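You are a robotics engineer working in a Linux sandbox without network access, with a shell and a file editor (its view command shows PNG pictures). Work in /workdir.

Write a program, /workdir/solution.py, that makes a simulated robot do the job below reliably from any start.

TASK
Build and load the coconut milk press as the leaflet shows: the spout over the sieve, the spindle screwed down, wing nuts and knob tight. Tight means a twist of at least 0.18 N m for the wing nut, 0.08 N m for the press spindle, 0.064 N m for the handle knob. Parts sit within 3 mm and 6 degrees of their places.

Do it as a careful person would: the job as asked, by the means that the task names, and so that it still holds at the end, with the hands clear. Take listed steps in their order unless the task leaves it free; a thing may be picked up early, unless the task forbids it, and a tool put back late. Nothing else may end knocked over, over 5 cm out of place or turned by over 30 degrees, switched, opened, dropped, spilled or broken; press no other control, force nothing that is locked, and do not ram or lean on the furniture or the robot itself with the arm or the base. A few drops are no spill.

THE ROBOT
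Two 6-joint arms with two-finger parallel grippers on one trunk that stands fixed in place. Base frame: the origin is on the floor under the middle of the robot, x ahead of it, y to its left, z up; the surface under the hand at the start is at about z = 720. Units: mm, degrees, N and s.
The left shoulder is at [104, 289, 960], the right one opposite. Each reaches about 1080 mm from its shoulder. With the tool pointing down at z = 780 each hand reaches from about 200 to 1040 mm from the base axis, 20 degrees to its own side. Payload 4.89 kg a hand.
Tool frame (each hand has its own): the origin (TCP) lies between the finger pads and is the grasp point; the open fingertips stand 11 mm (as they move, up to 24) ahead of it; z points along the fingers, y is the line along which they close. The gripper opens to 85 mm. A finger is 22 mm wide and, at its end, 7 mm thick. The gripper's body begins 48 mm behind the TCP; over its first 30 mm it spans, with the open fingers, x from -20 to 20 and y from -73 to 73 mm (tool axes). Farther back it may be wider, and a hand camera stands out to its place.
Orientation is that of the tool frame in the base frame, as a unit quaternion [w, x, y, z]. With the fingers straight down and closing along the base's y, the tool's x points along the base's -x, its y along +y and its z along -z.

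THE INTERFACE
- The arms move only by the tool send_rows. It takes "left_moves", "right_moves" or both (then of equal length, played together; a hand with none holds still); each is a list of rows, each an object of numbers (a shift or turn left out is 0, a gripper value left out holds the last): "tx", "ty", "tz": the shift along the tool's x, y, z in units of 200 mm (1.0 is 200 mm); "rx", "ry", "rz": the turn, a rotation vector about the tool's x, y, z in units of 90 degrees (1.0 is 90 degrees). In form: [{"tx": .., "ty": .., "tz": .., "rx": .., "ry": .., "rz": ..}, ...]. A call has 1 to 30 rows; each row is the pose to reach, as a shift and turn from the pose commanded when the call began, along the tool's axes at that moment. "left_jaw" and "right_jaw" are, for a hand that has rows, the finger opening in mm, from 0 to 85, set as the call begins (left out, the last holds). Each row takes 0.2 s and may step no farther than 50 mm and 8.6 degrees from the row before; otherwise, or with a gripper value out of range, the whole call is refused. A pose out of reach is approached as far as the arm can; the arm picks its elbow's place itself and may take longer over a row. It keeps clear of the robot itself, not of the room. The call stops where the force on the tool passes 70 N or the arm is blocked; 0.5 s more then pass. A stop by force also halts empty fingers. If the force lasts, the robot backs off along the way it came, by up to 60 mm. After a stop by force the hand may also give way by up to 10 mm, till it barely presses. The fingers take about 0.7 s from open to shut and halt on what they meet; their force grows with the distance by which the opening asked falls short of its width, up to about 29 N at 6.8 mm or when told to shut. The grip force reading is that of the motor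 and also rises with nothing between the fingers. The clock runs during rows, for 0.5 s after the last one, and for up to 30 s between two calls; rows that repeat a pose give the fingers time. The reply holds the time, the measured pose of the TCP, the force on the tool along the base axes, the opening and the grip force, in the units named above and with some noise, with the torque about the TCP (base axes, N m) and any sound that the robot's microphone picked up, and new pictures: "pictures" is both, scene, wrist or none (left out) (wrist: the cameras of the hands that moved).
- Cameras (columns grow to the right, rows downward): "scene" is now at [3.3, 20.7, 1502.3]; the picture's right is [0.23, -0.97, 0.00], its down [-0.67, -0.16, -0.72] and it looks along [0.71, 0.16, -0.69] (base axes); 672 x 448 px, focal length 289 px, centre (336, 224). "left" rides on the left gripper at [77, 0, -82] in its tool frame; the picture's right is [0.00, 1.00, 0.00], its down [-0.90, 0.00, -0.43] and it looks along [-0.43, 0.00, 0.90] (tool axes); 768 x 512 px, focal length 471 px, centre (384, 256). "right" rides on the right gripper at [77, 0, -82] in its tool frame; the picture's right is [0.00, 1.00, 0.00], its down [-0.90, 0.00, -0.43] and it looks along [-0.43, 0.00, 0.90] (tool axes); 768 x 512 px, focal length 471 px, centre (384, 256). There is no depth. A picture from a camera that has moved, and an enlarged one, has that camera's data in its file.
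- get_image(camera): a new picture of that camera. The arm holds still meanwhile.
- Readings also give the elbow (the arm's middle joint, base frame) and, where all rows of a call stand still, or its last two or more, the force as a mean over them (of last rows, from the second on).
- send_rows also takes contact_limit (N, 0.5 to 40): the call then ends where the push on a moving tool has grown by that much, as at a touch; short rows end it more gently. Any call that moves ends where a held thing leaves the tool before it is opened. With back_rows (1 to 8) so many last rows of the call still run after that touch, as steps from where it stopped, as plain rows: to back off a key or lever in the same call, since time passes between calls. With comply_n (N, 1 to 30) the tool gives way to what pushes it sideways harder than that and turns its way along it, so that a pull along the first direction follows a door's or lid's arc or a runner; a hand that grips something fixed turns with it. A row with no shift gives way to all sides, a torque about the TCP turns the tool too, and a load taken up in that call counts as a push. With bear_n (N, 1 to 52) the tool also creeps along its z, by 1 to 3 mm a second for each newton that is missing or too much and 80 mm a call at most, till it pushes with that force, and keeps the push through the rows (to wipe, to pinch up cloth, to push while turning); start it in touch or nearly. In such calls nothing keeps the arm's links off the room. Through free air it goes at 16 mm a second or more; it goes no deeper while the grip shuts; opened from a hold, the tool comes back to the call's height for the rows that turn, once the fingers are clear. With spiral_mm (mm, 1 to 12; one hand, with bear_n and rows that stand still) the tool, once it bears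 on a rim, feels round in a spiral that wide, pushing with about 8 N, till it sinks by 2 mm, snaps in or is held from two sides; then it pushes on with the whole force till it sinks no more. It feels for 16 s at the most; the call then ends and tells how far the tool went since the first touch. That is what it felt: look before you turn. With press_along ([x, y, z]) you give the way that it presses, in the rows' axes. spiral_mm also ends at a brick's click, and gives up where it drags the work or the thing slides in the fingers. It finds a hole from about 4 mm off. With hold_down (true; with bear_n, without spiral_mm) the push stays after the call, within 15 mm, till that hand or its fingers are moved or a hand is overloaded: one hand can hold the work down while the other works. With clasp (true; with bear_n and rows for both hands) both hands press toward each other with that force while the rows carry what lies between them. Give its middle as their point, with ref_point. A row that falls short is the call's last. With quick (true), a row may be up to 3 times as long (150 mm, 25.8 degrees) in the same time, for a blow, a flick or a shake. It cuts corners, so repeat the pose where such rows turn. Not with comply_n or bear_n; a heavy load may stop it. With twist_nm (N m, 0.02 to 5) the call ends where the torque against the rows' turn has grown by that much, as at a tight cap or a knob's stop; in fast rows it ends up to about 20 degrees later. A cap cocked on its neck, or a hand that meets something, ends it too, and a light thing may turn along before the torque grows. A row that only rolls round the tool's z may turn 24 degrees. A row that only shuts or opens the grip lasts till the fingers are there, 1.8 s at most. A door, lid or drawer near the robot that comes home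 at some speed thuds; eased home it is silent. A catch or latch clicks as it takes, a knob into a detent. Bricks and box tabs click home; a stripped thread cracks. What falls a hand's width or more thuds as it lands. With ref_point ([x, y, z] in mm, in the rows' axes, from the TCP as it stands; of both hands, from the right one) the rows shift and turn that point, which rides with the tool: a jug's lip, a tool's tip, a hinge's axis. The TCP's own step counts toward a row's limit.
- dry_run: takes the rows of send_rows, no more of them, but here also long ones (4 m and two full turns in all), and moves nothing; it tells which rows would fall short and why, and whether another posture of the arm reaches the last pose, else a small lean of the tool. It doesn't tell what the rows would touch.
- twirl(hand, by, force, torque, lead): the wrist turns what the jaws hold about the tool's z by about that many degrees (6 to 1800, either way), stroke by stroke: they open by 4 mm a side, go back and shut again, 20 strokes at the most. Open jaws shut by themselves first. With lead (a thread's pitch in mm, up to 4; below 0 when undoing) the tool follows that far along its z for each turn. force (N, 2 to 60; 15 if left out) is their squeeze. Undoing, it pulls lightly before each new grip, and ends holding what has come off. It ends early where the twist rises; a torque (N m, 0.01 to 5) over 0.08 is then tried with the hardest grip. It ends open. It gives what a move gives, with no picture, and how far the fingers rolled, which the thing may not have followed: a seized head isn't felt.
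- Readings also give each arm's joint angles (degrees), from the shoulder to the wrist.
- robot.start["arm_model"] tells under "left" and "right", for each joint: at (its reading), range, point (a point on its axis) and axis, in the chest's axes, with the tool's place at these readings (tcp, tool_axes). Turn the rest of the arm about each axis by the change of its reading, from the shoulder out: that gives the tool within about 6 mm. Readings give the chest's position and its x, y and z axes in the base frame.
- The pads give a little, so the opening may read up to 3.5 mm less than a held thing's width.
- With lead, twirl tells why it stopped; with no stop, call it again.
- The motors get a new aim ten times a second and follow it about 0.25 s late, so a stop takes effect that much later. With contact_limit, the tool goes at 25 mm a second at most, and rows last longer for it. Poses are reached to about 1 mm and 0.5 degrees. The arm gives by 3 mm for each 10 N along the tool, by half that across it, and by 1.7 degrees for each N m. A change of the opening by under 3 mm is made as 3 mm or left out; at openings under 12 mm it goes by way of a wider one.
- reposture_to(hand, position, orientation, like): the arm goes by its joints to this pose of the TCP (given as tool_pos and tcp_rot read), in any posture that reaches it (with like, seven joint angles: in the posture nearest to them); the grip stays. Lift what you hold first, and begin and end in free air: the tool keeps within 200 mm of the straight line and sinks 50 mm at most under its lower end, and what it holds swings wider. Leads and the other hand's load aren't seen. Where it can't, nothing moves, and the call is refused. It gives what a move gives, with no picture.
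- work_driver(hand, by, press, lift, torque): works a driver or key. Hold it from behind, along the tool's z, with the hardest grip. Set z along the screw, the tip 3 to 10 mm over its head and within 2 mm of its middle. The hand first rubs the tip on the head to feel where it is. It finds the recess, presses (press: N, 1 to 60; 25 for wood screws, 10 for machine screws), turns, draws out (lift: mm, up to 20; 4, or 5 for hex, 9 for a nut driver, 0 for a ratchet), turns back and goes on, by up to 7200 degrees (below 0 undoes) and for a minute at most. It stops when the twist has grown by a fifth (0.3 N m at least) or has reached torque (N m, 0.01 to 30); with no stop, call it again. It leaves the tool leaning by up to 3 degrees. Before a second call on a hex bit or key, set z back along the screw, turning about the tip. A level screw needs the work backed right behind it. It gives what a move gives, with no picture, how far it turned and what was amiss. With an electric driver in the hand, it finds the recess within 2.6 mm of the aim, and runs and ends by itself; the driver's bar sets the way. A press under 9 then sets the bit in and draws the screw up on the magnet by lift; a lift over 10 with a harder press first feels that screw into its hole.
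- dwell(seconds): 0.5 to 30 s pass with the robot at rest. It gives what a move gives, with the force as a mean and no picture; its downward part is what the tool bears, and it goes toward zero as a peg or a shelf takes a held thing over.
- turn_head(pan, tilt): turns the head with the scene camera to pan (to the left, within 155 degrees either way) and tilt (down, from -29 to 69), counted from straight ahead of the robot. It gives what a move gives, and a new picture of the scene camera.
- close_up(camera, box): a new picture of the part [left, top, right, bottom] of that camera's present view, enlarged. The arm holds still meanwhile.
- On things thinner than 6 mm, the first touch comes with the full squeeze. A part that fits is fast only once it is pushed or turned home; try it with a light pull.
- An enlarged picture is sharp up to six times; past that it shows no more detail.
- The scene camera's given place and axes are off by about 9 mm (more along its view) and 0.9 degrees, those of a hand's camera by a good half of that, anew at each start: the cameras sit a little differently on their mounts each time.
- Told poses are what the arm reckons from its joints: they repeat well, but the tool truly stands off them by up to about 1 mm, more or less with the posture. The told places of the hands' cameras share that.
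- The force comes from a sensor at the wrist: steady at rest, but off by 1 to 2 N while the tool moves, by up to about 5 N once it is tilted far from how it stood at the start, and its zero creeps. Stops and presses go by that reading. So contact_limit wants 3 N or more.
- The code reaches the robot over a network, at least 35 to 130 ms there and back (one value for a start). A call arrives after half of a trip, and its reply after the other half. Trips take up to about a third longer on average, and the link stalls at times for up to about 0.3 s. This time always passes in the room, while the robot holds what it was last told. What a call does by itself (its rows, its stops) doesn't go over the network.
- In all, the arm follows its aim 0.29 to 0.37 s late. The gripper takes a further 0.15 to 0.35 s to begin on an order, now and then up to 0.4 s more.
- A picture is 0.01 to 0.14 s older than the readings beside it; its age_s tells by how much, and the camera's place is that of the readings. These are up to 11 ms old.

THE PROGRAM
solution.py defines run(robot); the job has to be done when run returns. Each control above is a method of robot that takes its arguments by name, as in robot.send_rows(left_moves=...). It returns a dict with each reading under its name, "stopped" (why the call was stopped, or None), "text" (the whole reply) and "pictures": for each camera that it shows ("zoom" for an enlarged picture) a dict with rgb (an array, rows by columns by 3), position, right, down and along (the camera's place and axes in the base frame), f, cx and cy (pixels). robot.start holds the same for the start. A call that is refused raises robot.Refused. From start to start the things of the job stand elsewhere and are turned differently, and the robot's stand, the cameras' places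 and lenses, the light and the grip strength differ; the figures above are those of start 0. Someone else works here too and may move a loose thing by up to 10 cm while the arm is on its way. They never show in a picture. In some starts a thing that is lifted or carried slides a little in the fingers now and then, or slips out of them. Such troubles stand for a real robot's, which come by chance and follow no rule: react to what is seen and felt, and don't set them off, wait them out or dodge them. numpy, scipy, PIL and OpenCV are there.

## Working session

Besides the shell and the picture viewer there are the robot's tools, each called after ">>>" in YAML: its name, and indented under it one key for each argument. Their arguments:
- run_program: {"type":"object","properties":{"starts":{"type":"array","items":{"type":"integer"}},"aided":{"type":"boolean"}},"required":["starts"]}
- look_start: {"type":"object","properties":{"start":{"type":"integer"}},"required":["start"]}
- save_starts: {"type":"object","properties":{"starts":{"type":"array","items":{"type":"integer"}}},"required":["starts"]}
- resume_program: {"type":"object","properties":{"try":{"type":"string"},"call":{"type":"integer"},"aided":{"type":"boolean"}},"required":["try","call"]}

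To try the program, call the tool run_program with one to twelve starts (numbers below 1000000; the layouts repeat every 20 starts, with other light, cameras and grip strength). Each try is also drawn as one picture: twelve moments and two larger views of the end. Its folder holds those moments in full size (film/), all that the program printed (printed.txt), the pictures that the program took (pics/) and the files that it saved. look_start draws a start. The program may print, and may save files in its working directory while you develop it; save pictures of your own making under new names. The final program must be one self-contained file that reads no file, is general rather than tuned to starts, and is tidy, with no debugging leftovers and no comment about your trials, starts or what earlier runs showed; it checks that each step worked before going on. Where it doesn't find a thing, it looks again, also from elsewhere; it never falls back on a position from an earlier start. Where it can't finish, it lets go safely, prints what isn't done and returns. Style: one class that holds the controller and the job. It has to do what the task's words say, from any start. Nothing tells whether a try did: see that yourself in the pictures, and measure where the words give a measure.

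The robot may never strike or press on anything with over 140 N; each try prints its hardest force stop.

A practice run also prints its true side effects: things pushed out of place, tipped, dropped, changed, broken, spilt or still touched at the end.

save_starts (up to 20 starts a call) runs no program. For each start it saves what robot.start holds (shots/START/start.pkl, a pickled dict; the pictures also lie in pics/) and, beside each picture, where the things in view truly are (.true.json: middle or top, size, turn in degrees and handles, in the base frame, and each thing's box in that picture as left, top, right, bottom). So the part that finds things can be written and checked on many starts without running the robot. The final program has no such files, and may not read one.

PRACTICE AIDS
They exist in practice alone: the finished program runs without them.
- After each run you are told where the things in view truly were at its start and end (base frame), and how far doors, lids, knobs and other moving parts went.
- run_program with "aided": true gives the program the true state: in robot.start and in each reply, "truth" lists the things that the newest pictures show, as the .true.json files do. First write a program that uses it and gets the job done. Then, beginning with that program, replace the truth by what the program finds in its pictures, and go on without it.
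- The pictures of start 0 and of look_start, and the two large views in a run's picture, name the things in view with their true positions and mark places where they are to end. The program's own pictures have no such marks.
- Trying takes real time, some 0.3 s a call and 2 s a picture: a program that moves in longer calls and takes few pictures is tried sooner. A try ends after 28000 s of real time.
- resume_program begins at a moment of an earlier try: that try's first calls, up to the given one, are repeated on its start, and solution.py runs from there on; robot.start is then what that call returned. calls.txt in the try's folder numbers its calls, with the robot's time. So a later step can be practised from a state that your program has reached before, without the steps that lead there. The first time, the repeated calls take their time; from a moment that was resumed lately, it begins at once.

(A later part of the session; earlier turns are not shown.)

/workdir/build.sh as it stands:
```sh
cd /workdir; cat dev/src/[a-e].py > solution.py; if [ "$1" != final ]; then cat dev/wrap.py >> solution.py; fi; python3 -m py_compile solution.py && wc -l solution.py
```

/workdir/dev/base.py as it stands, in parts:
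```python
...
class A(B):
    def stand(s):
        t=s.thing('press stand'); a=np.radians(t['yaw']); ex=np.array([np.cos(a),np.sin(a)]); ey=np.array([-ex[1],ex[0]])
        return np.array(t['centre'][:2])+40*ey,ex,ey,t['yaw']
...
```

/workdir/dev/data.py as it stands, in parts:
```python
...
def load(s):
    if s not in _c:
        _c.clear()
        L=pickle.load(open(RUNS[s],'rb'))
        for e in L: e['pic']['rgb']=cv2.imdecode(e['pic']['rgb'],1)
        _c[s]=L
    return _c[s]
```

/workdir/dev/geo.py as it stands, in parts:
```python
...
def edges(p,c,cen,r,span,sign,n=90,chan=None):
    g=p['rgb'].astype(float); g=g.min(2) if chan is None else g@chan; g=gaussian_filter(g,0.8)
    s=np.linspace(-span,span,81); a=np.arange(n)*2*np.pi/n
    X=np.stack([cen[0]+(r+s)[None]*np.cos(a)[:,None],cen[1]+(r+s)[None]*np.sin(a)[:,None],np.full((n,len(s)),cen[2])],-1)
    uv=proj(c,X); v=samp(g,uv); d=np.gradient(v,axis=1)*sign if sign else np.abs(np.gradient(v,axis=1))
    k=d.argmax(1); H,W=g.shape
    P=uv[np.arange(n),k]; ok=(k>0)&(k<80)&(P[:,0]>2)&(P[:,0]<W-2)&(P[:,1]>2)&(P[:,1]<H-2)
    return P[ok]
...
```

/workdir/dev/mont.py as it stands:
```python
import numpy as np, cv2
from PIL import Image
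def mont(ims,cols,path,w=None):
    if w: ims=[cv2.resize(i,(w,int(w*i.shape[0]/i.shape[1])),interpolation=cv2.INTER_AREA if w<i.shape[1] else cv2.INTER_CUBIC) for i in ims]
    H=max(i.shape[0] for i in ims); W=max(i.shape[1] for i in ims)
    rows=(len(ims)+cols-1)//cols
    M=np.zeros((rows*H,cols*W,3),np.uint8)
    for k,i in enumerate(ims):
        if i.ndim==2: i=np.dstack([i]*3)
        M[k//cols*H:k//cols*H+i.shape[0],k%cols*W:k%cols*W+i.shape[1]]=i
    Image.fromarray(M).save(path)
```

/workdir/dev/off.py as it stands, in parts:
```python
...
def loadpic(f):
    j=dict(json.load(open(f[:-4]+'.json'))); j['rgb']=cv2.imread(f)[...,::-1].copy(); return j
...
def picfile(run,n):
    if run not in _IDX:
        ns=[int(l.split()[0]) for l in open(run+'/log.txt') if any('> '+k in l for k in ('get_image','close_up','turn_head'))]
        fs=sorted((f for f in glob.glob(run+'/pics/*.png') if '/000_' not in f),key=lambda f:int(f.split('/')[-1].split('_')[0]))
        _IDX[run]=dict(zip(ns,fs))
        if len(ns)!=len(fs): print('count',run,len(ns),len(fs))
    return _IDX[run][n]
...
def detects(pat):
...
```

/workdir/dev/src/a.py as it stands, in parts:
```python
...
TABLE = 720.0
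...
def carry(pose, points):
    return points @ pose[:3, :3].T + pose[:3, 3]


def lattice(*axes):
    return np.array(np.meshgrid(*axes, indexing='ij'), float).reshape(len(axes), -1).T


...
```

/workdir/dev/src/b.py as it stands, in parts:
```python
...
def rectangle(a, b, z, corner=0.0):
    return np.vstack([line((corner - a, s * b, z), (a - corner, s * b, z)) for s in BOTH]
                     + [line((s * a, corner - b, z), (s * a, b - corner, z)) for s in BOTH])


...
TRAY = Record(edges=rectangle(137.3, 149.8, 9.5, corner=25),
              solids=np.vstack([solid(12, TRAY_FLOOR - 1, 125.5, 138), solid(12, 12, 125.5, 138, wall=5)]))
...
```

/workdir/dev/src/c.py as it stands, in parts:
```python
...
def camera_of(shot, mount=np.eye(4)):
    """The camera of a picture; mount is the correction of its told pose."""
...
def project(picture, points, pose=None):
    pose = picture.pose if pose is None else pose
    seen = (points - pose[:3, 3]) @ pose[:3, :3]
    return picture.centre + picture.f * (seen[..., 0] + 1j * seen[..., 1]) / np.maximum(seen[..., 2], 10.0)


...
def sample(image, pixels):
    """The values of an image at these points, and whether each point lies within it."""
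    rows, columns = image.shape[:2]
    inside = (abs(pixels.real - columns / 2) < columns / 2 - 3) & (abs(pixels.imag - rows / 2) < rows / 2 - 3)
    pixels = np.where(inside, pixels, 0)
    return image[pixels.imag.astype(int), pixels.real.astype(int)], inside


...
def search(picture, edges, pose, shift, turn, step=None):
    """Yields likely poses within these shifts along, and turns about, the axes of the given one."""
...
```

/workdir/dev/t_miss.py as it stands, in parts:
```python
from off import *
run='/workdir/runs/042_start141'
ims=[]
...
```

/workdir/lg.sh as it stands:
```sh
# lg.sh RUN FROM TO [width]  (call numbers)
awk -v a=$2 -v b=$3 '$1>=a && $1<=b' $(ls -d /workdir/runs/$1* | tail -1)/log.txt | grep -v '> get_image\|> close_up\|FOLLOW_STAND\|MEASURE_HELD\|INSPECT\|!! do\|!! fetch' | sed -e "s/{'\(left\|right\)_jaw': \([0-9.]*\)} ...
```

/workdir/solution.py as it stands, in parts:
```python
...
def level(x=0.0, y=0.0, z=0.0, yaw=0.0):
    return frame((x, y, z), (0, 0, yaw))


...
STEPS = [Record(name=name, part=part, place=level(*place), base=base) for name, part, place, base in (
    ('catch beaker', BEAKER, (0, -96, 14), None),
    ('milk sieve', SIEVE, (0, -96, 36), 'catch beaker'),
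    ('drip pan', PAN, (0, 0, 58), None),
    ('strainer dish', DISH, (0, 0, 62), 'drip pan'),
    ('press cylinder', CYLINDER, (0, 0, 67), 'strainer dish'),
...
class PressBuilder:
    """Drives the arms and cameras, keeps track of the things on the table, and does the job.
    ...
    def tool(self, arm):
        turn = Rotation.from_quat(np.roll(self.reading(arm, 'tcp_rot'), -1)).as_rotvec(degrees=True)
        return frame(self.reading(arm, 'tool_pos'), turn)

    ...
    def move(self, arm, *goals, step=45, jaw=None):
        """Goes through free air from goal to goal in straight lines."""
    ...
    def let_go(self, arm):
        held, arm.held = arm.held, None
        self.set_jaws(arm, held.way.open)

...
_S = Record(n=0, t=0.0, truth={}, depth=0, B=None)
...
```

```bash
cd /workdir; cat > dev/exp_seat.py <<'E'


_hover0 = PressBuilder.hover
_S.dropped = set()
def _hover(self, arm, step, turn):
    _hover0(self, arm, step, turn)
    if not hasattr(_S, 'rng'):
        _S.rng = np.random.default_rng(int(abs(self.stand[0, 3]) * 100))
        _S.chosen = [s.name for s in STEPS if _S.rng.random() < 0.4] + ['strainer dish']
        print('chosen', _S.chosen)
    if step.name in _S.chosen and step.name not in _S.dropped:
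        _S.dropped.add(step.name)
        off = _S.rng.uniform(-4, 4, 2) * (0.4 if step.part.thread or step.part in () else 1)
        self.move(arm, level(*off) @ self.tool(arm))
        self.let_go(arm)
        print('DROP', step.name, off.round(1), 'call', _S.n)
        raise RuntimeError('it slipped out of the fingers')
PressBuilder.hover = _hover
E
bash build.sh; cat dev/exp_seat.py >> solution.py
```

```text
1559 solution.py
```

>>> run_program:
  starts: [157,142,144,145,147,151]
  aided: true

```text
start 157: the program ran to its end; ended at 619 s after 198 calls; force stops 0; side effects: none; picture: runs/043_start157/film.png
truly, at the start (base frame, mm): press stand middle [852.0, -4.0, 817.0], turned 81.0 degrees; catch beaker middle [689.0, 220.0, 742.0], turned -96.0 degrees; milk sieve middle [778.0, 211.0, 734.0], turned -96.0 degrees; drip pan middle [855.0, 349.0, 737.0], turned -96.0 degrees; strainer dish middle [870.0, 217.0, 733.0], turned -96.0 degrees; press cylinder middle [712.0, 383.0, 757.0], turned -96.0 degrees; coconut bundle middle [741.0, 295.0, 742.0], turned -96.0 degrees; wooden plunger middle [721.0, -236.0, 744.0], turned -89.0 degrees; cross beam middle [918.0, -308.0, 732.0], turned -89.0 degrees; turning handle middle [834.0, -308.0, 729.0], turned 92.0 degrees; wing nut middle [712.0, -423.0, 734.0], turned -99.0 degrees; wing nut middle [782.0, -297.0, 734.0], turned -98.0 degrees; press spindle middle [806.0, -225.0, 765.0], turned -89.0 degrees; handle knob middle [863.0, -419.0, 733.0], turned -148.0 degrees; teal press tray middle [792.0, 295.0, 726.0], turned -96.0 degrees; teal spindle tray middle [813.0, -309.0, 733.0], turned -89.0 degrees
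truly, at the end (base frame, mm): press stand middle [852.0, -4.0, 817.0], turned 81.0 degrees; milk sieve middle [908.0, -18.0, 774.0], turned 100.0 degrees; drip pan middle [855.0, 349.0, 737.0], turned -96.0 degrees; strainer dish middle [870.0, 217.0, 733.0], turned -96.0 degrees; press cylinder middle [712.0, 383.0, 757.0], turned -96.0 degrees; coconut bundle middle [741.0, 295.0, 742.0], turned -96.0 degrees; wooden plunger middle [721.0, -236.0, 744.0], turned -89.0 degrees; cross beam middle [918.0, -308.0, 732.0], turned -89.0 degrees; turning handle middle [834.0, -308.0, 729.0], turned 92.0 degrees; wing nut middle [712.0, -423.0, 734.0], turned -99.0 degrees; wing nut middle [782.0, -297.0, 734.0], turned -98.0 degrees; press spindle middle [806.0, -225.0, 765.0], turned -89.0 degrees; handle knob middle [863.0, -419.0, 733.0], turned -148.0 degrees
chosen ['milk sieve', 'drip pan', 'plunger', 'second wing nut', 'turning handle', 'strainer dish']
DROP milk sieve [ 2.7 -2.6] call 61
milk sieve: it slipped out of the fingers
milk sieve: it does not sit right
milk sieve: no hand can get at it
milk sieve: no hand can get at it
milk sieve: it is not where it was seen
milk sieve: no hand can get at it
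milk sieve: no hand can get at it
milk sieve: no hand can get at it
Not done: milk sieve, drip pan, strainer dish, press cylinder, coconut bundle, plunger, cross beam, first wing nut, second wing nut, press spindle, turning handle, handle knob

start 142: the program ran to its end; ended at 1377 s after 767 calls; force stops 0; side effects: none; picture: runs/043_start142/film.png
truly, at the start (base frame, mm): press stand middle [802.0, 144.0, 817.0], turned -93.0 degrees; catch beaker middle [670.0, 363.0, 742.0], turned -95.0 degrees; milk sieve middle [760.0, 354.0, 734.0], turned -95.0 degrees; drip pan middle [836.0, 493.0, 737.0], turned -95.0 degrees; strainer dish middle [851.0, 361.0, 733.0], turned -95.0 degrees; press cylinder middle [692.0, 526.0, 757.0], turned -95.0 degrees; coconut bundle middle [722.0, 438.0, 742.0], turned -95.0 degrees; wooden plunger middle [658.0, -71.0, 744.0], turned -90.0 degrees; cross beam middle [868.0, -163.0, 732.0], turned -91.0 degrees; turning handle middle [788.0, -191.0, 729.0], turned -90.0 degrees; wing nut middle [725.0, -140.0, 734.0], turned -74.0 degrees; wing nut middle [614.0, -206.0, 734.0], turned -104.0 degrees; press spindle middle [743.0, -61.0, 765.0], turned -90.0 degrees; handle knob middle [739.0, -248.0, 733.0], turned -37.0 degrees; teal press tray middle [773.0, 438.0, 726.0], turned -95.0 degrees; teal spindle tray middle [748.0, -146.0, 733.0], turned -90.0 degrees
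truly, at the end (base frame, mm): press stand middle [802.0, 144.0, 817.0], turned -93.0 degrees; catch beaker middle [747.0, 147.0, 752.0], turned -113.0 degrees; milk sieve middle [746.0, 145.0, 766.0], turned -119.0 degrees; drip pan middle [826.0, 142.0, 791.0], turned -93.0 degrees; strainer dish middle [842.0, 142.0, 791.0], turned -131.0 degrees; press cylinder middle [842.0, 142.0, 820.0], turned -143.0 degrees; wooden plunger middle [842.0, 142.0, 843.0], turned 126.0 degrees; cross beam middle [843.0, 143.0, 893.0], turned -92.0 degrees; turning handle middle [843.0, 143.0, 928.0], turned 88.0 degrees; wing nut middle [846.0, 230.0, 911.0], turned -147.0 degrees; wing nut middle [838.0, 55.0, 911.0], turned 180.0 degrees; press spindle middle [843.0, 143.0, 904.0], turned 148.0 degrees; handle knob middle [721.0, 278.0, 729.0], turned -32.0 degrees; teal press tray middle [773.0, 438.0, 726.0], turned -95.0 degrees
chosen ['milk sieve', 'plunger', 'first wing nut', 'handle knob', 'strainer dish']
DROP milk sieve [-1.3 -0.9] call 61
milk sieve: it slipped out of the fingers
DROP strainer dish [3.5 0.9] call 96
strainer dish: it slipped out of the fingers
DROP plunger [-2.4  0.7] call 149
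plunger: it slipped out of the fingers
DROP first wing nut [-1.2 -0.7] call 202
first wing nut: it slipped out of the fingers
second wing nut: it is not where it was seen
DROP handle knob [-0.4  0.7] call 563
handle knob: it slipped out of the fingers
handle knob: it does not sit right
handle knob: it is not where it was seen
handle knob: no hand can get at it
handle knob: it is not where it was seen
handle knob: the fingers did not close on it
handle knob: it does not go into its place
handle knob: it does not go into its place
Not done: handle knob

start 144: the program ran to its end; ended at 806 s after 445 calls; force stops 0; side effects: none; picture: runs/043_start144/film.png
truly, at the start (base frame, mm): press stand middle [759.0, -62.0, 817.0], turned 11.0 degrees; catch beaker middle [685.0, 216.0, 742.0], turned -106.0 degrees; milk sieve middle [772.0, 191.0, 734.0], turned -106.0 degrees; drip pan middle [872.0, 313.0, 737.0], turned -106.0 degrees; strainer dish middle [862.0, 181.0, 733.0], turned -106.0 degrees; press cylinder middle [737.0, 373.0, 757.0], turned -106.0 degrees; coconut bundle middle [750.0, 280.0, 742.0], turned -106.0 degrees; wooden plunger middle [708.0, -271.0, 744.0], turned -90.0 degrees; cross beam middle [903.0, -346.0, 732.0], turned -90.0 degrees; turning handle middle [758.0, -511.0, 725.0], turned -179.0 degrees; wing nut middle [719.0, -384.0, 734.0], turned 158.0 degrees; wing nut middle [780.0, -309.0, 734.0], turned 179.0 degrees; press spindle middle [793.0, -261.0, 765.0], turned -90.0 degrees; handle knob middle [780.0, -441.0, 733.0], turned -153.0 degrees; teal spindle tray middle [798.0, -346.0, 733.0], turned -90.0 degrees
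truly, at the end (base frame, mm): press stand middle [759.0, -62.0, 817.0], turned 11.0 degrees; catch beaker middle [768.0, -116.0, 752.0], turned -33.0 degrees; milk sieve middle [770.0, -117.0, 766.0], turned -17.0 degrees; drip pan middle [756.0, -40.0, 791.0], turned 13.0 degrees; strainer dish middle [752.0, -25.0, 791.0], turned -122.0 degrees; press cylinder middle [753.0, -25.0, 820.0], turned -126.0 degrees; coconut bundle middle [750.0, -25.0, 805.0], turned -125.0 degrees; wooden plunger middle [753.0, -25.0, 843.0], turned -68.0 degrees; cross beam middle [752.0, -23.0, 893.0], turned 11.0 degrees; turning handle middle [758.0, -511.0, 725.0], turned -179.0 degrees; wing nut middle [716.0, -116.0, 741.0], turned -35.0 degrees; wing nut middle [664.0, -40.0, 911.0], turned -177.0 degrees; press spindle middle [793.0, -261.0, 765.0], turned -90.0 degrees; handle knob middle [780.0, -441.0, 733.0], turned -153.0 degrees; ladle middle [517.0, 875.0, 802.0], turned -11.0 degrees
catch beaker: it slipped out of the fingers
catch beaker: the fingers met something on the way down
chosen ['catch beaker', 'drip pan', 'press cylinder', 'coconut bundle', 'cross beam', 'first wing nut', 'strainer dish']
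DROP catch beaker [ 2.  -2.1] call 58
catch beaker: it slipped out of the fingers
DROP drip pan [-2.5 -0.6] call 92
drip pan: it slipped out of the fingers
DROP strainer dish [ 3.5 -1.3] call 110
strainer dish: it slipped out of the fingers
DROP press cylinder [-1.1  2.5] call 126
press cylinder: it slipped out of the fingers
DROP coconut bundle [ 2.5 -0.9] call 142
coconut bundle: it slipped out of the fingers
coconut bundle: it does not sit right
DROP cross beam [3.7 1.5] call 195
cross beam: it slipped out of the fingers
cross beam: it does not sit right
DROP first wing nut [ 1.1 -1. ] call 260
first wing nut: it slipped out of the fingers
first wing nut: it does not sit right
second wing nut: it is not where it was seen
second wing nut: it is not where it was seen
second wing nut: no hand can get at it
second wing nut: it is not where it was seen
second wing nut: it is not where it was seen
second wing nut: it is not where it was seen
second wing nut: it is not where it was seen
second wing nut: no hand can get at it
Not done: second wing nut, press spindle, turning handle, handle knob

start 145: the program ran to its end; ended at 430 s after 212 calls; force stops 0; side effects: none; picture: runs/043_start145/film.png
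truly, at the start (base frame, mm): press stand middle [826.0, 147.0, 817.0], turned 165.0 degrees; catch beaker middle [667.0, 382.0, 742.0], turned -85.0 degrees; milk sieve middle [757.0, 390.0, 734.0], turned -85.0 degrees; drip pan middle [807.0, 540.0, 737.0], turned -85.0 degrees; strainer dish middle [845.0, 413.0, 733.0], turned -85.0 degrees; press cylinder middle [660.0, 547.0, 757.0], turned -85.0 degrees; coconut bundle middle [705.0, 465.0, 742.0], turned -85.0 degrees; wooden plunger middle [658.0, -71.0, 744.0], turned -90.0 degrees; cross beam middle [853.0, -146.0, 732.0], turned -90.0 degrees; turning handle middle [762.0, -250.0, 729.0], turned -2.0 degrees; wing nut middle [681.0, -171.0, 734.0], turned -73.0 degrees; wing nut middle [787.0, -92.0, 734.0], turned -64.0 degrees; press spindle middle [743.0, -61.0, 765.0], turned -90.0 degrees; handle knob middle [727.0, -308.0, 729.0], turned -142.0 degrees; teal spindle tray middle [748.0, -146.0, 733.0], turned -90.0 degrees
truly, at the end (base frame, mm): press stand middle [826.0, 147.0, 817.0], turned 165.0 degrees; catch beaker middle [841.0, 200.0, 752.0], turned -42.0 degrees; milk sieve middle [843.0, 200.0, 766.0], turned -40.0 degrees; drip pan middle [820.0, 125.0, 791.0], turned 165.0 degrees; strainer dish middle [816.0, 108.0, 791.0], turned -83.0 degrees; press cylinder middle [815.0, 108.0, 820.0], turned -132.0 degrees; coconut bundle middle [786.0, 207.0, 752.0], turned -108.0 degrees; wooden plunger middle [658.0, -71.0, 744.0], turned -90.0 degrees; cross beam middle [853.0, -146.0, 732.0], turned -90.0 degrees; turning handle middle [762.0, -250.0, 729.0], turned -2.0 degrees; wing nut middle [681.0, -171.0, 734.0], turned -73.0 degrees; wing nut middle [787.0, -92.0, 734.0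], turned -64.0 degrees; press spindle middle [743.0, -61.0, 765.0], turned -90.0 degrees; handle knob middle [727.0, -308.0, 729.0], turned -142.0 degrees; teal press tray middle [754.0, 475.0, 726.0], turned -85.0 degrees
chosen ['catch beaker', 'strainer dish', 'press cylinder', 'coconut bundle', 'plunger', 'first wing nut', 'handle knob', 'strainer dish']
DROP catch beaker [ 2.4 -0.9] call 42
catch beaker: it slipped out of the fingers
DROP strainer dish [ 0.5 -1.2] call 98
strainer dish: it slipped out of the fingers
DROP press cylinder [ 1.4 -0.3] call 114
press cylinder: it slipped out of the fingers
coconut bundle: it slipped out of the fingers
coconut bundle: no hand can get at it
coconut bundle: no hand can get at it
coconut bundle: no hand can get at it
coconut bundle: no hand can get at it
coconut bundle: no hand can get at it
coconut bundle: it is not where it was seen
coconut bundle: no hand can get at it
Not done: coconut bundle, plunger, cross beam, first wing nut, second wing nut, press spindle, turning handle, handle knob

start 147: the program ran to its end; ended at 749 s after 311 calls; force stops 0; side effects: none; picture: runs/043_start147/film.png
truly, at the start (base frame, mm): press stand middle [718.0, 54.0, 817.0], turned 168.0 degrees; catch beaker middle [609.0, 270.0, 742.0], turned -86.0 degrees; milk sieve middle [699.0, 276.0, 734.0], turned -86.0 degrees; drip pan middle [752.0, 425.0, 737.0], turned -86.0 degrees; strainer dish middle [788.0, 297.0, 733.0], turned -86.0 degrees; press cylinder middle [605.0, 435.0, 757.0], turned -86.0 degrees; coconut bundle middle [648.0, 353.0, 742.0], turned -86.0 degrees; wooden plunger middle [629.0, -160.0, 744.0], turned -105.0 degrees; cross beam middle [798.0, -281.0, 732.0], turned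 -105.0 degrees; turning handle middle [730.0, -271.0, 729.0], turned -128.0 degrees; wing nut middle [647.0, -224.0, 734.0], turned 0.0 degrees; wing nut middle [697.0, -383.0, 734.0], turned 173.0 degrees; press spindle middle [713.0, -171.0, 765.0], turned -105.0 degrees; handle knob middle [570.0, -218.0, 733.0], turned -115.0 degrees; teal spindle tray middle [697.0, -255.0, 733.0], turned -105.0 degrees; teal press tray middle [698.0, 361.0, 726.0], turned -86.0 degrees
truly, at the end (base frame, mm): press stand middle [718.0, 54.0, 817.0], turned 168.0 degrees; catch beaker middle [730.0, 107.0, 752.0], turned -173.0 degrees; milk sieve middle [731.0, 109.0, 766.0], turned -168.0 degrees; drip pan middle [715.0, 31.0, 791.0], turned 168.0 degrees; strainer dish middle [711.0, 16.0, 791.0], turned -126.0 degrees; press cylinder middle [711.0, 17.0, 820.0], turned -128.0 degrees; coconut bundle middle [711.0, 16.0, 805.0], turned -111.0 degrees; wooden plunger middle [711.0, 17.0, 843.0], turned -98.0 degrees; cross beam middle [697.0, -105.0, 728.0], turned 166.0 degrees; turning handle middle [729.0, -275.0, 729.0], turned -128.0 degrees; wing nut middle [646.0, -228.0, 734.0], turned 0.0 degrees; wing nut middle [696.0, -388.0, 734.0], turned 173.0 degrees; press spindle middle [712.0, -178.0, 765.0], turned -104.0 degrees; handle knob middle [569.0, -223.0, 733.0], turned -114.0 degrees; teal press tray middle [698.0, 361.0, 726.0], turned -86.0 degrees
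chosen ['milk sieve', 'cross beam', 'second wing nut', 'press spindle', 'handle knob', 'strainer dish']
DROP milk sieve [2.2 2.3] call 61
milk sieve: it slipped out of the fingers
DROP strainer dish [ 2.5 -3.5] call 97
strainer dish: it slipped out of the fingers
strainer dish: it does not sit right
DROP cross beam [-2.8 -3.3] call 189
cross beam: it slipped out of the fingers
cross beam: it does not sit right
cross beam: no hand can get at it
cross beam: it is not where it was seen
cross beam: no hand can get at it
cross beam: no hand can get at it
cross beam: no hand can get at it
cross beam: it is not where it was seen
Not done: cross beam, first wing nut, second wing nut, press spindle, turning handle, handle knob

start 151: the program ran to its end; ended at 850 s after 446 calls; force stops 0; side effects: none; picture: runs/043_start151/film.png
truly, at the start (base frame, mm): press stand middle [720.0, -5.0, 817.0], turned -96.0 degrees; catch beaker middle [591.0, 261.0, 742.0], turned -103.0 degrees; milk sieve middle [679.0, 240.0, 734.0], turned -103.0 degrees; drip pan middle [806.0, 382.0, 738.0], turned 74.0 degrees; strainer dish middle [770.0, 234.0, 733.0], turned -103.0 degrees; press cylinder middle [636.0, 420.0, 757.0], turned -103.0 degrees; coconut bundle middle [653.0, 329.0, 742.0], turned -103.0 degrees; wooden plunger middle [617.0, -218.0, 744.0], turned -88.0 degrees; cross beam middle [815.0, -285.0, 732.0], turned -88.0 degrees; turning handle middle [758.0, -348.0, 729.0], turned -76.0 degrees; wing nut middle [710.0, -254.0, 734.0], turned 0.0 degrees; wing nut middle [580.0, -462.0, 730.0], turned -93.0 degrees; press spindle middle [701.0, -205.0, 765.0], turned -88.0 degrees; handle knob middle [620.0, -363.0, 733.0], turned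 -131.0 degrees; teal press tray middle [703.0, 322.0, 726.0], turned -103.0 degrees; teal spindle tray middle [710.0, -289.0, 733.0], turned -88.0 degrees
truly, at the end (base frame, mm): press stand middle [720.0, -4.0, 817.0], turned -96.0 degrees; catch beaker middle [663.0, 1.0, 752.0], turned -122.0 degrees; milk sieve middle [663.0, 1.0, 766.0], turned -124.0 degrees; drip pan middle [743.0, -8.0, 791.0], turned -94.0 degrees; strainer dish middle [760.0, -8.0, 791.0], turned -137.0 degrees; press cylinder middle [759.0, -8.0, 820.0], turned -154.0 degrees; coconut bundle middle [761.0, -8.0, 805.0], turned -135.0 degrees; wooden plunger middle [759.0, -8.0, 843.0], turned -61.0 degrees; cross beam middle [760.0, -9.0, 893.0], turned 84.0 degrees; turning handle middle [758.0, -348.0, 729.0], turned -76.0 degrees; press spindle middle [701.0, -205.0, 765.0], turned -88.0 degrees; handle knob middle [620.0, -363.0, 733.0], turned -131.0 degrees
chosen ['catch beaker', 'drip pan', 'press cylinder', 'coconut bundle', 'plunger', 'first wing nut', 'second wing nut', 'press spindle', 'strainer dish']
DROP catch beaker [-2.3  0.1] call 43
catch beaker: it slipped out of the fingers
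drip pan: it slipped out of the fingers
DROP drip pan [ 2.6 -3.4] call 89
drip pan: it slipped out of the fingers
DROP strainer dish [-3.2  1.9] call 105
strainer dish: it slipped out of the fingers
DROP press cylinder [-0.6 -1.2] call 121
press cylinder: it slipped out of the fingers
DROP coconut bundle [ 0.1 -0. ] call 137
coconut bundle: it slipped out of the fingers
DROP plunger [ 3.3 -1.3] call 154
plunger: it slipped out of the fingers
DROP first wing nut [ 1.4 -0.5] call 202
first wing nut: it slipped out of the fingers
first wing nut: it does not sit right
second wing nut: no hand can get at it
second wing nut: it is not where it was seen
second wing nut: it is not where it was seen
second wing nut: no hand can get at it
second wing nut: it is not to be seen
second wing nut: it is not where it was seen
second wing nut: no hand can get at it
second wing nut: it is not where it was seen
Not done: second wing nut, press spindle, turning handle, handle knob
```

```bash
cd /workdir; for s in 157 142 144 145 147 151; do echo == $s; grep "found\|measure " runs/043_start$s/log.txt | tail -9 | cut -c1-200 | sed 's/  */ /g' | grep -v "sup 0.[6-9].*tilt 0$" | tail -6; done; cd dev; python3 - <<'E'
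import cv2,glob
from mont import mont
ims=[]
for s in (157,142,144,145,147,151):
    fs=sorted(glob.glob(f'/workdir/runs/043_start{s}/film/*'))
    print(fs[-3:])
E
```

```text
== 157
 114 313.3 measure milk sieve FALLEN12 exp (911.3 -19.2 751.9 y120.6 t10.0) got (906.6 -19.9 757.7 y120.1 t10.8) sup 0.92 TRUE (908.0 -18.0 754.0 y100.0 t0.0) tilt 21
 127 351.4 found milk sieve rest 0 (714.2 -224.2 724.0 y-0.0 t0.0) margin 0.01 TRUE (908.0 -18.0 754.0 y100.0 t0.0) tilt 21
 129 355.8 measure milk sieve exp (714.2 -224.2 724.0 y-0.0 t0.0) got (714.2 -228.9 722.5 y-0.0 t0.1) sup 0.44 TRUE (908.0 -18.0 754.0 y100.0 t0.0) tilt 21
 152 413.4 found milk sieve rest 26 (911.9 -11.5 747.8 y102.8 t5.3) margin 0.47 TRUE (908.0 -18.0 754.0 y100.0 t0.0) tilt 21
 174 498.9 found milk sieve rest 26 (890.5 -27.6 733.0 y-29.2 t13.6) margin 0.39 TRUE (908.0 -18.0 754.0 y100.0 t0.0) tilt 21
 196 584.2 found milk sieve rest 26 (894.4 -76.1 734.3 y-7.6 t13.9) margin 0.34 TRUE (908.0 -18.0 754.0 y100.0 t0.0) tilt 21
== 142
 696 1256.9 found handle knob rest 0 (722.2 279.1 720.0 y-0.0 t0.0) margin 0.28 TRUE (721.0 278.0 720.0 y-32.0 t0.0) tilt 180
 699 1265.8 measure handle knob exp (722.2 279.1 720.0 y-0.0 t0.0) got (720.8 278.3 726.3 y0.0 t0.0) sup 0.75 TRUE (721.0 278.0 720.0 y-32.0 t0.0) tilt 180
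 702 1274.8 measure handle knob exp (720.8 278.3 726.3 y0.0 t0.0) got (721.1 279.4 726.3 y0.0 t0.0) sup 0.44 TRUE (721.0 278.0 720.0 y-32.0 t0.0) tilt 180
 708 1284.9 measure handle knob exp (843.9 143.9 969.8 y-17.4 t0.3) got (843.8 144.0 969.8 y-17.4 t0.3) sup 0.51 TRUE (843.0 142.0 963.0 y-49.0 t0.0) tilt 179
 735 1322.7 measure handle knob exp (843.2 143.3 970.7 y-17.5 t0.2) got (843.2 143.4 970.7 y-17.5 t0.2) sup 0.51 TRUE (843.0 142.0 964.0 y-49.0 t0.0) tilt 179
 760 1360.0 measure handle knob exp (720.9 278.7 756.4 y0.1 t0.2) got (720.9 278.7 756.4 y0.1 t0.2) sup 0.44 TRUE (721.0 277.0 750.0 y-31.0 t0.0) tilt 179
== 144
 410 719.5 measure wing nut exp (731.9 60.9 720.0 y22.4 t0.0) got (729.9 56.4 720.0 y22.4 t0.0) sup 0.04 TRUE (664.0 -40.0 901.0 y-177.0 t0.0) tilt 0
 421 748.3 found wing nut rest 0 (779.0 -682.1 720.0 y-37.9 t0.0) margin 0.11 TRUE (716.0 -116.0 728.0 y-35.0 t0.0) tilt 121
 423 752.2 measure wing nut exp (779.0 -682.1 720.0 y-37.9 t0.0) got (783.1 -694.2 720.0 y-14.7 t0.0) sup 0.27 TRUE (716.0 -116.0 728.0 y-35.0 t0.0) tilt 121
 432 775.1 found wing nut rest 0 (871.9 -870.9 720.0 y-76.9 t0.0) margin 0.06 TRUE (716.0 -116.0 728.0 y-35.0 t0.0) tilt 121
 434 780.7 measure wing nut exp (871.9 -870.9 720.0 y-76.9 t0.0) got (862.4 -863.2 720.0 y-63.4 t0.0) sup 0.23 TRUE (716.0 -116.0 728.0 y-35.0 t0.0) tilt 121
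 443 801.0 found wing nut rest 0 (910.8 -964.0 720.0 y-68.6 t0.0) margin 0.14 TRUE (716.0 -116.0 728.0 y-35.0 t0.0) tilt 121
== 145
 174 319.9 found coconut bundle rest 0 (787.2 223.1 734.0 y-0.0 t0.0) margin 0.03 TRUE (786.0 207.0 734.0 y-108.0 t0.0) tilt 0
 178 329.2 found coconut bundle rest 0 (515.8 556.9 720.0 y-0.0 t0.0) margin 0.01 TRUE (786.0 207.0 734.0 y-108.0 t0.0) tilt 0
 180 335.1 measure coconut bundle exp (515.8 556.9 720.0 y-0.0 t0.0) got (506.2 563.9 720.0 y0.0 t0.0) sup 0.27 TRUE (786.0 207.0 734.0 y-108.0 t0.0) tilt 0
 205 386.0 found coconut bundle rest 26 (860.1 492.5 723.9 y4.0 t13.3) margin 0.25 TRUE (786.0 207.0 734.0 y-108.0 t0.0) tilt 0
 207 420.0 measure coconut bundle FALLEN26 exp (860.1 492.5 723.9 y4.0 t13.3) got (866.8 499.2 714.8 y7.2 t21.1) sup 0.39 TRUE (786.0 207.0 734.0 y-108.0 t0.0) tilt 0
 209 422.2 measure coconut bundle FALLEN26 exp (866.8 499.2 714.8 y7.2 t21.1) got (865.7 493.5 711.9 y13.6 t33.5) sup 0.38 TRUE (786.0 207.0 734.0 y-108.0 t0.0) tilt 0
== 147
 225 443.7 measure cross beam FALLEN12 exp (684.0 -123.0 723.5 y-10.7 t8.4) got (685.0 -110.9 719.2 y-7.0 t8.8) sup 0.37 TRUE (697.0 -105.0 720.0 y166.0 t0.0) tilt 180
 234 467.9 found cross beam rest 0 (781.3 -126.1 720.0 y-14.5 t0.0) margin 0.06 TRUE (697.0 -105.0 720.0 y166.0 t0.0) tilt 180
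 258 528.9 found cross beam rest 12 (700.8 -101.5 720.3 y166.7 t6.5) margin 0.38 TRUE (697.0 -105.0 720.0 y166.0 t0.0) tilt 180
 282 616.7 found cross beam rest 26 (771.7 -15.7 778.2 y78.4 t9.8) margin 0.53 TRUE (697.0 -105.0 720.0 y166.0 t0.0) tilt 180
 306 704.8 found cross beam rest 12 (663.8 -118.8 724.6 y163.5 t9.1) margin 0.18 TRUE (697.0 -105.0 720.0 y166.0 t0.0) tilt 180
 308 738.8 measure cross beam FALLEN12 exp (663.8 -118.8 724.6 y163.5 t9.1) got (663.1 -124.8 723.1 y166.3 t3.6) sup 0.25 TRUE (697.0 -105.0 720.0 y166.0 t0.0) tilt 180
== 151
 382 696.7 found wing nut rest 0 (880.1 -60.6 720.0 y72.0 t0.0) margin 0.01 TRUE (898.0 -60.0 714.0 y149.0 t0.0) tilt 121
 422 790.8 found wing nut rest 0 (808.2 -754.6 720.0 y-77.9 t0.0) margin 0.14 TRUE (769.0 79.0 901.0 y-1.0 t0.0) tilt 0
 424 795.1 measure wing nut exp (808.2 -754.6 720.0 y-77.9 t0.0) got (800.7 -753.5 720.0 y0.1 t0.0) sup 0.13 TRUE (769.0 79.0 901.0 y-1.0 t0.0) tilt 0
 435 821.1 found wing nut rest 0 (864.4 85.6 720.0 y-10.7 t0.0) margin 0.01 TRUE (769.0 79.0 901.0 y-1.0 t0.0) tilt 0
 441 836.3 found wing nut rest 0 (851.9 -894.8 720.0 y-81.8 t0.0) margin 0.06 TRUE (769.0 79.0 901.0 y-1.0 t0.0) tilt 0
 443 841.9 measure wing nut exp (851.9 -894.8 720.0 y-81.8 t0.0) got (845.8 -904.3 720.0 y0.1 t0.0) sup 0.17 TRUE (769.0 79.0 901.0 y-1.0 t0.0) tilt 0
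['/workdir/runs/043_start157/film/09_373s.png', '/workdir/runs/043_start157/film/10_532s.png', '/workdir/runs/043_start157/film/11_619s.png']
['/workdir/runs/043_start142/film/09_950s.png', '/workdir/runs/043_start142/film/10_1181s.png', '/workdir/runs/043_start142/film/11_1377s.png']
['/workdir/runs/043_start144/film/09_592s.png', '/workdir/runs/043_start144/film/10_696s.png', '/workdir/runs/043_start144/film/11_806s.png']
['/workdir/runs/043_start145/film/09_286s.png', '/workdir/runs/043_start145/film/10_346s.png', '/workdir/runs/043_start145/film/11_430s.png']
['/workdir/runs/043_start147/film/09_468s.png', '/workdir/runs/043_start147/film/10_593s.png', '/workdir/runs/043_start147/film/11_749s.png']
['/workdir/runs/043_start151/film/09_664s.png', '/workdir/runs/043_start151/film/10_737s.png', '/workdir/runs/043_start151/film/11_850s.png']
```

```bash
cd /workdir/dev; cat t_map.py | head -40; ls ../shots | head -30; python3 -c "
import json;d=json.load(open('../shots/0/pics/000_scene.true.json')) if 0 else None"; ls ../shots/0 ../shots/0/pics
```

```text
import sys
from t_plan import *
def draw(s):
    B=world(s); S=B.obstacles()
    c=B.trays['right'][:2,3]
    xs=np.arange(220,-220,-1.0)+c[0]; ys=np.arange(220,-220,-1.0)+c[1]
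    P=lattice(xs,ys,[0]); d=outside(P,S)
    ins=(d<0)&(d>-S[:,6])
    h=np.max(np.where(ins,S[:,8],0),1).reshape(len(xs),len(ys))
    im=cv2.applyColorMap(np.clip((h-715)*6,0,255).astype(np.uint8),cv2.COLORMAP_VIRIDIS)
    cv2.putText(im,str(s),(5,25),0,.8,(255,255,255),2)
    return im
ims=[draw(int(a)) for a in sys.argv[1:]]
while len(ims)%4: ims.append(ims[0]*0)
cv2.imwrite('/workdir/v/a.png',np.vstack([np.hstack(ims[i:i+4]) for i in range(0,len(ims),4)]))
0
1
10
11
12
13
14
15
16
17
18
19
2
3
4
5
6
7
8
9
../shots/0:
pics
start.pkl

../shots/0/pics:
000_left.json
000_left.png
000_left.true.json
000_right.json
000_right.png
000_right.true.json
000_scene.json
000_scene.png
000_scene.true.json
```

```bash
cd /workdir/dev; cat > t_leaf.py <<'E'
from off import *
ims=[]
for run in ('042_start141','042_start129','042_start138','042_start155','042_start150','042_start124'):
    ms=[m for m in detects(run)]
    m=next(m for m in ms if m['name']=='wing nut')
    stand,trays=m['stand'],m['trays']
    d='/workdir/runs/'+run
    ns=[int(l.split()[0]) for l in open(d+'/log.txt') if '> get_image' in l][:6]
    for n in (ns[1],ns[4]):
        sh=loadpic(picfile(d,n)); p=camera_of(sh)
        xs=np.arange(400,-300,-2.0)+stand[0,3]; ys=np.arange(600,-600,-2.0)+stand[1,3]
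        P=lattice(xs,ys,[TABLE]); c,ins=sample(sh['rgb'],project(p,P))
        im=(c*ins[:,None]).reshape(len(xs),len(ys),3).astype(np.uint8).copy()
        o=[carry(stand, lattice((-115, 115), (-140, 60), [0]))]+[carry(t, TRAY.edges[:, :3]) for t in trays.values()]
        back=np.vstack(o)[:,0].max()
        def px(x,y): return (int((ys[0]-y)/2),int((xs[0]-x)/2))
        cv2.rectangle(im,px(back+45,stand[1,3]+220),px(back+245,stand[1,3]-220),(255,0,0),1)
        for q in np.vstack(o): cv2.circle(im,px(*q[:2]),1,(255,255,0),-1)
        cv2.putText(im,run[-3:]+' back %.0f'%back,(5,20),0,.6,(255,255,0),2); ims.append(im)
mont(ims,3,'/workdir/v/a.png',w=600)
E
python3 t_leaf.py
```

```text
(no output)
```

View /workdir/v/a.png

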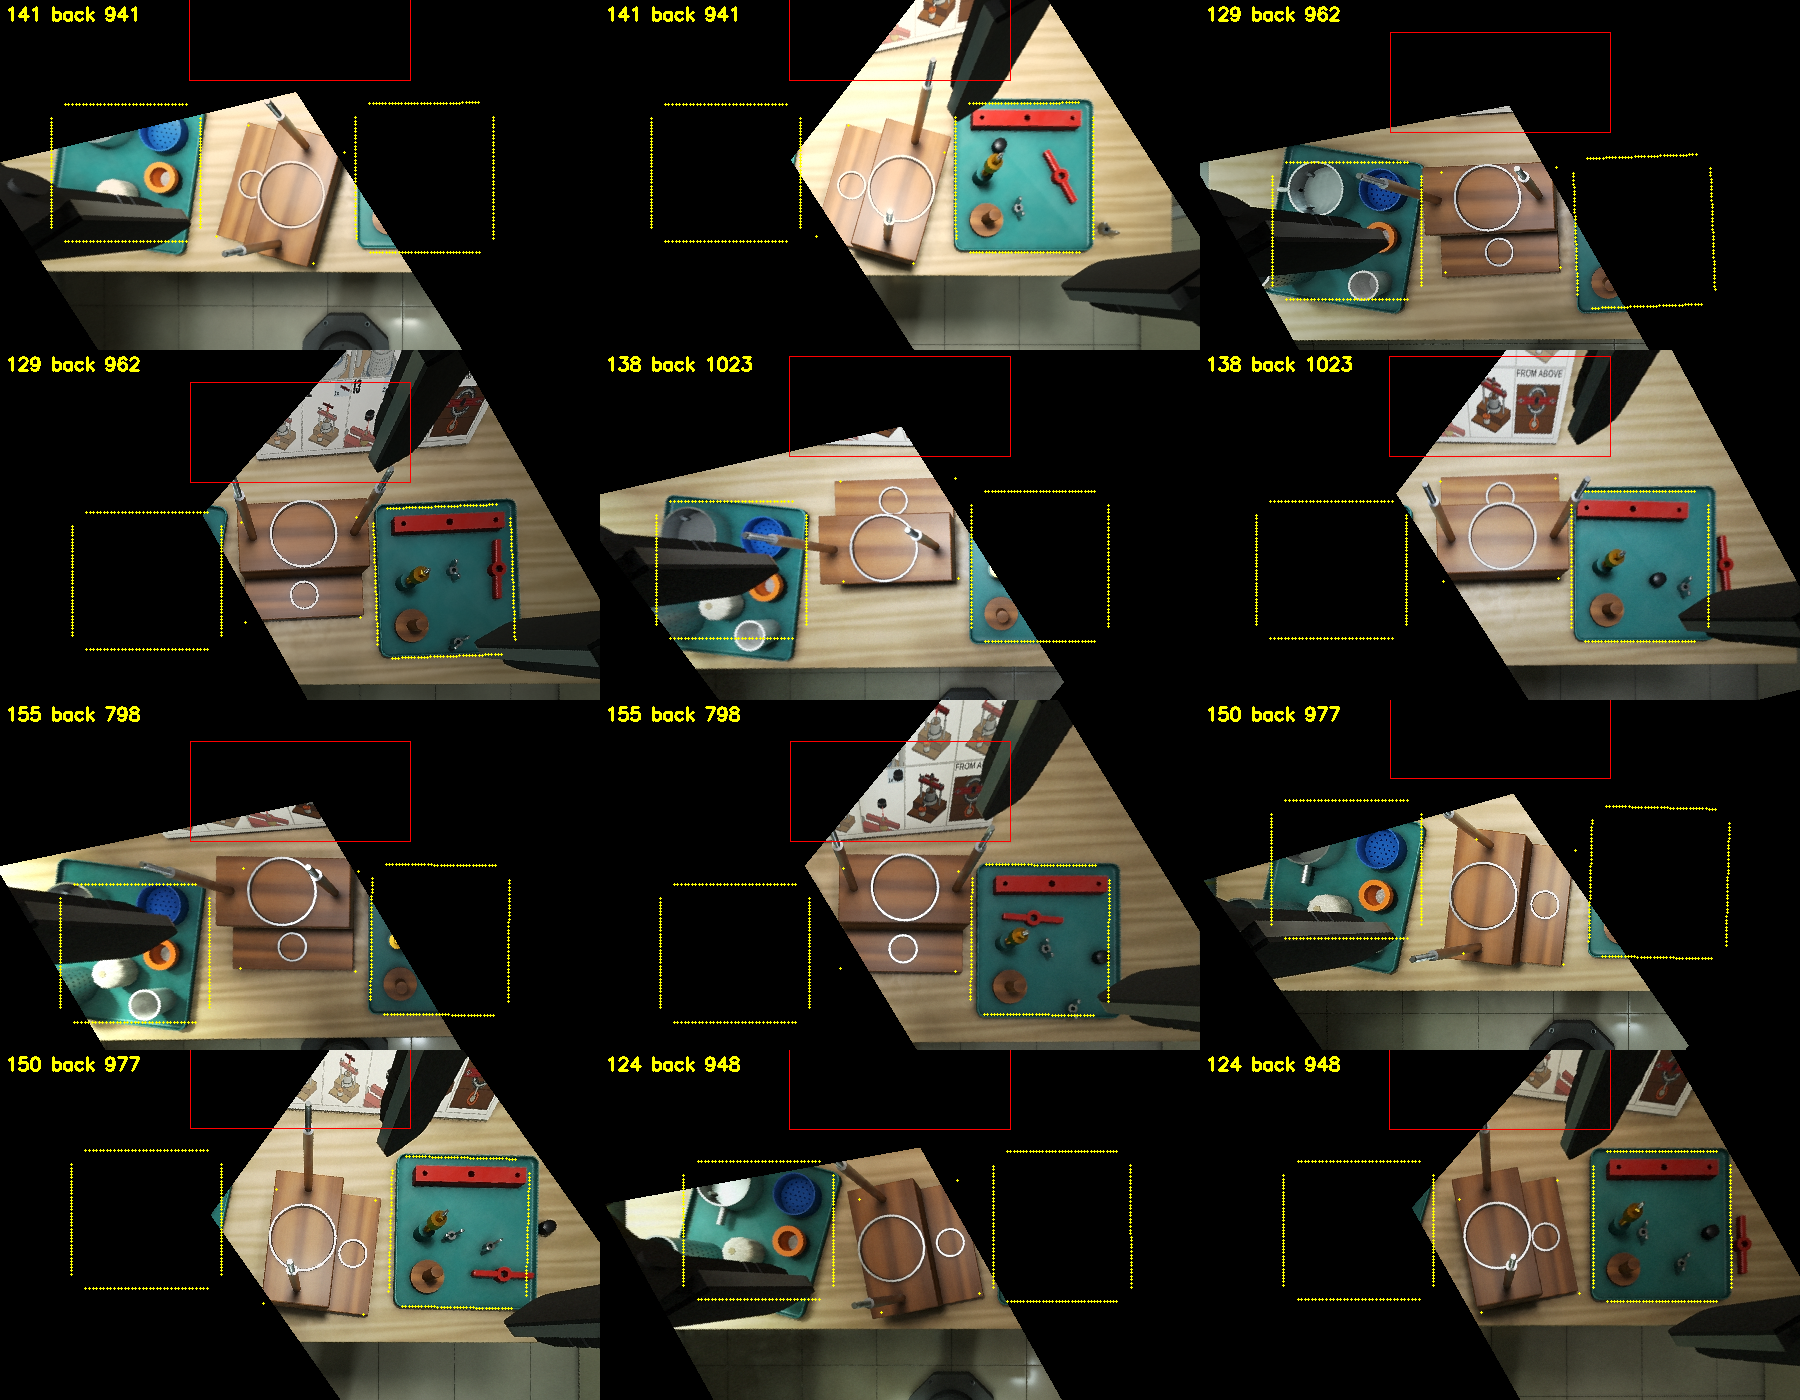

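```bash
cd /workdir/dev; cat > t_moves.py <<'E'
import glob,re,numpy as np
for run in sorted(glob.glob('/workdir/runs/03[0-4]_*')+glob.glob('/workdir/runs/04[1-3]_*')+glob.glob('/workdir/runs/02[0-9]_*')):
    try: L=open(run+'/log.txt').read().split('\n')
    except OSError: continue
    out=[]; found=None
    for l in L:
        m=re.search(r'found (\w+ \w+) (?:rest \d+ )?\(([-\d.]+) ([-\d.]+).*TRUE \(([-\d.]+) ([-\d.]+)',l)
        if m: found=(m[1],np.array([float(m[i]) for i in (2,3)]),np.array([float(m[i]) for i in (4,5)])); continue
        m=re.search(r'measure (\w+ \w+) +exp.*TRUE \(([-\d.]+) ([-\d.]+)',l)
        if m and found and m[1]==found[0]:
            t=np.array([float(m[2]),float(m[3])])
            if np.linalg.norm(found[1]-found[2])<6 and np.linalg.norm(t-found[2])>8: out.append('%s %s'%(m[1].split()[1],(t-found[2]).astype(int)))
            found=None
    if out: print(run.split('/')[-1],out)
E
python3 t_moves.py
```

```text
041_start120 ['beaker [14 26]']
042_start129 ['beaker [ 9 29]']
042_start141 ['nut [-45 -62]']
042_start143 ['nut [76 -8]']
042_start150 ['sieve [-86  16]']
042_start159 ['beaker [-17  40]']
043_start142 ['nut [24 72]']
```

```bash
cd /workdir/dev; cat > t_moves.py <<'E'
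import glob,re,numpy as np
for run in sorted(glob.glob('/workdir/runs/0[1-4]*_*')):
    if run.split('/')[-1][:3] in ('035','036','037','038','039','040'): continue
    try: L=open(run+'/log.txt').read().split('\n')
    except OSError: continue
    out=[]; pick=False; slipped=False
    for l in L:
        if 'PICK_UP' in l: pick=True
        if 'slipped' in l: slipped=True
        m=re.search(r'measure (\w+ \w+) +exp \(([-\d.]+) ([-\d.]+).*TRUE \(([-\d.]+) ([-\d.]+)',l)
        if m and pick:
            d=np.array([float(m[4])-float(m[2]),float(m[5])-float(m[3])])
            if 9<np.linalg.norm(d)<120 and not slipped: out.append('%s %s'%(m[1].split()[1],d.astype(int)))
            pick=False
    if out: print(run.split('/')[-1],out)
E
python3 t_moves.py
```

```text
028_start21 ['beaker [29  3]']
030_start40 ['sieve [-10  27]']
030_start58 ['sieve [ 8 -8]', 'sieve [ 8 -7]', 'sieve [ 8 -7]', 'sieve [ 8 -8]']
031_start64 ['nut [-31   0]']
033_start70 ['sieve [-26  14]']
034_start77 ['dish [-23  79]']
034_start79 ['plunger [34  7]']
034_start83 ['nut [25 16]']
034_start85 ['sieve [-55 -12]']
034_start87 ['beaker [29 20]']
041_start120 ['beaker [12 25]']
042_start129 ['beaker [ 9 29]']
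042_start141 ['nut [-45 -61]']
042_start143 ['nut [76 -8]']
042_start150 ['sieve [-85  15]']
042_start159 ['beaker [-16  39]']
```

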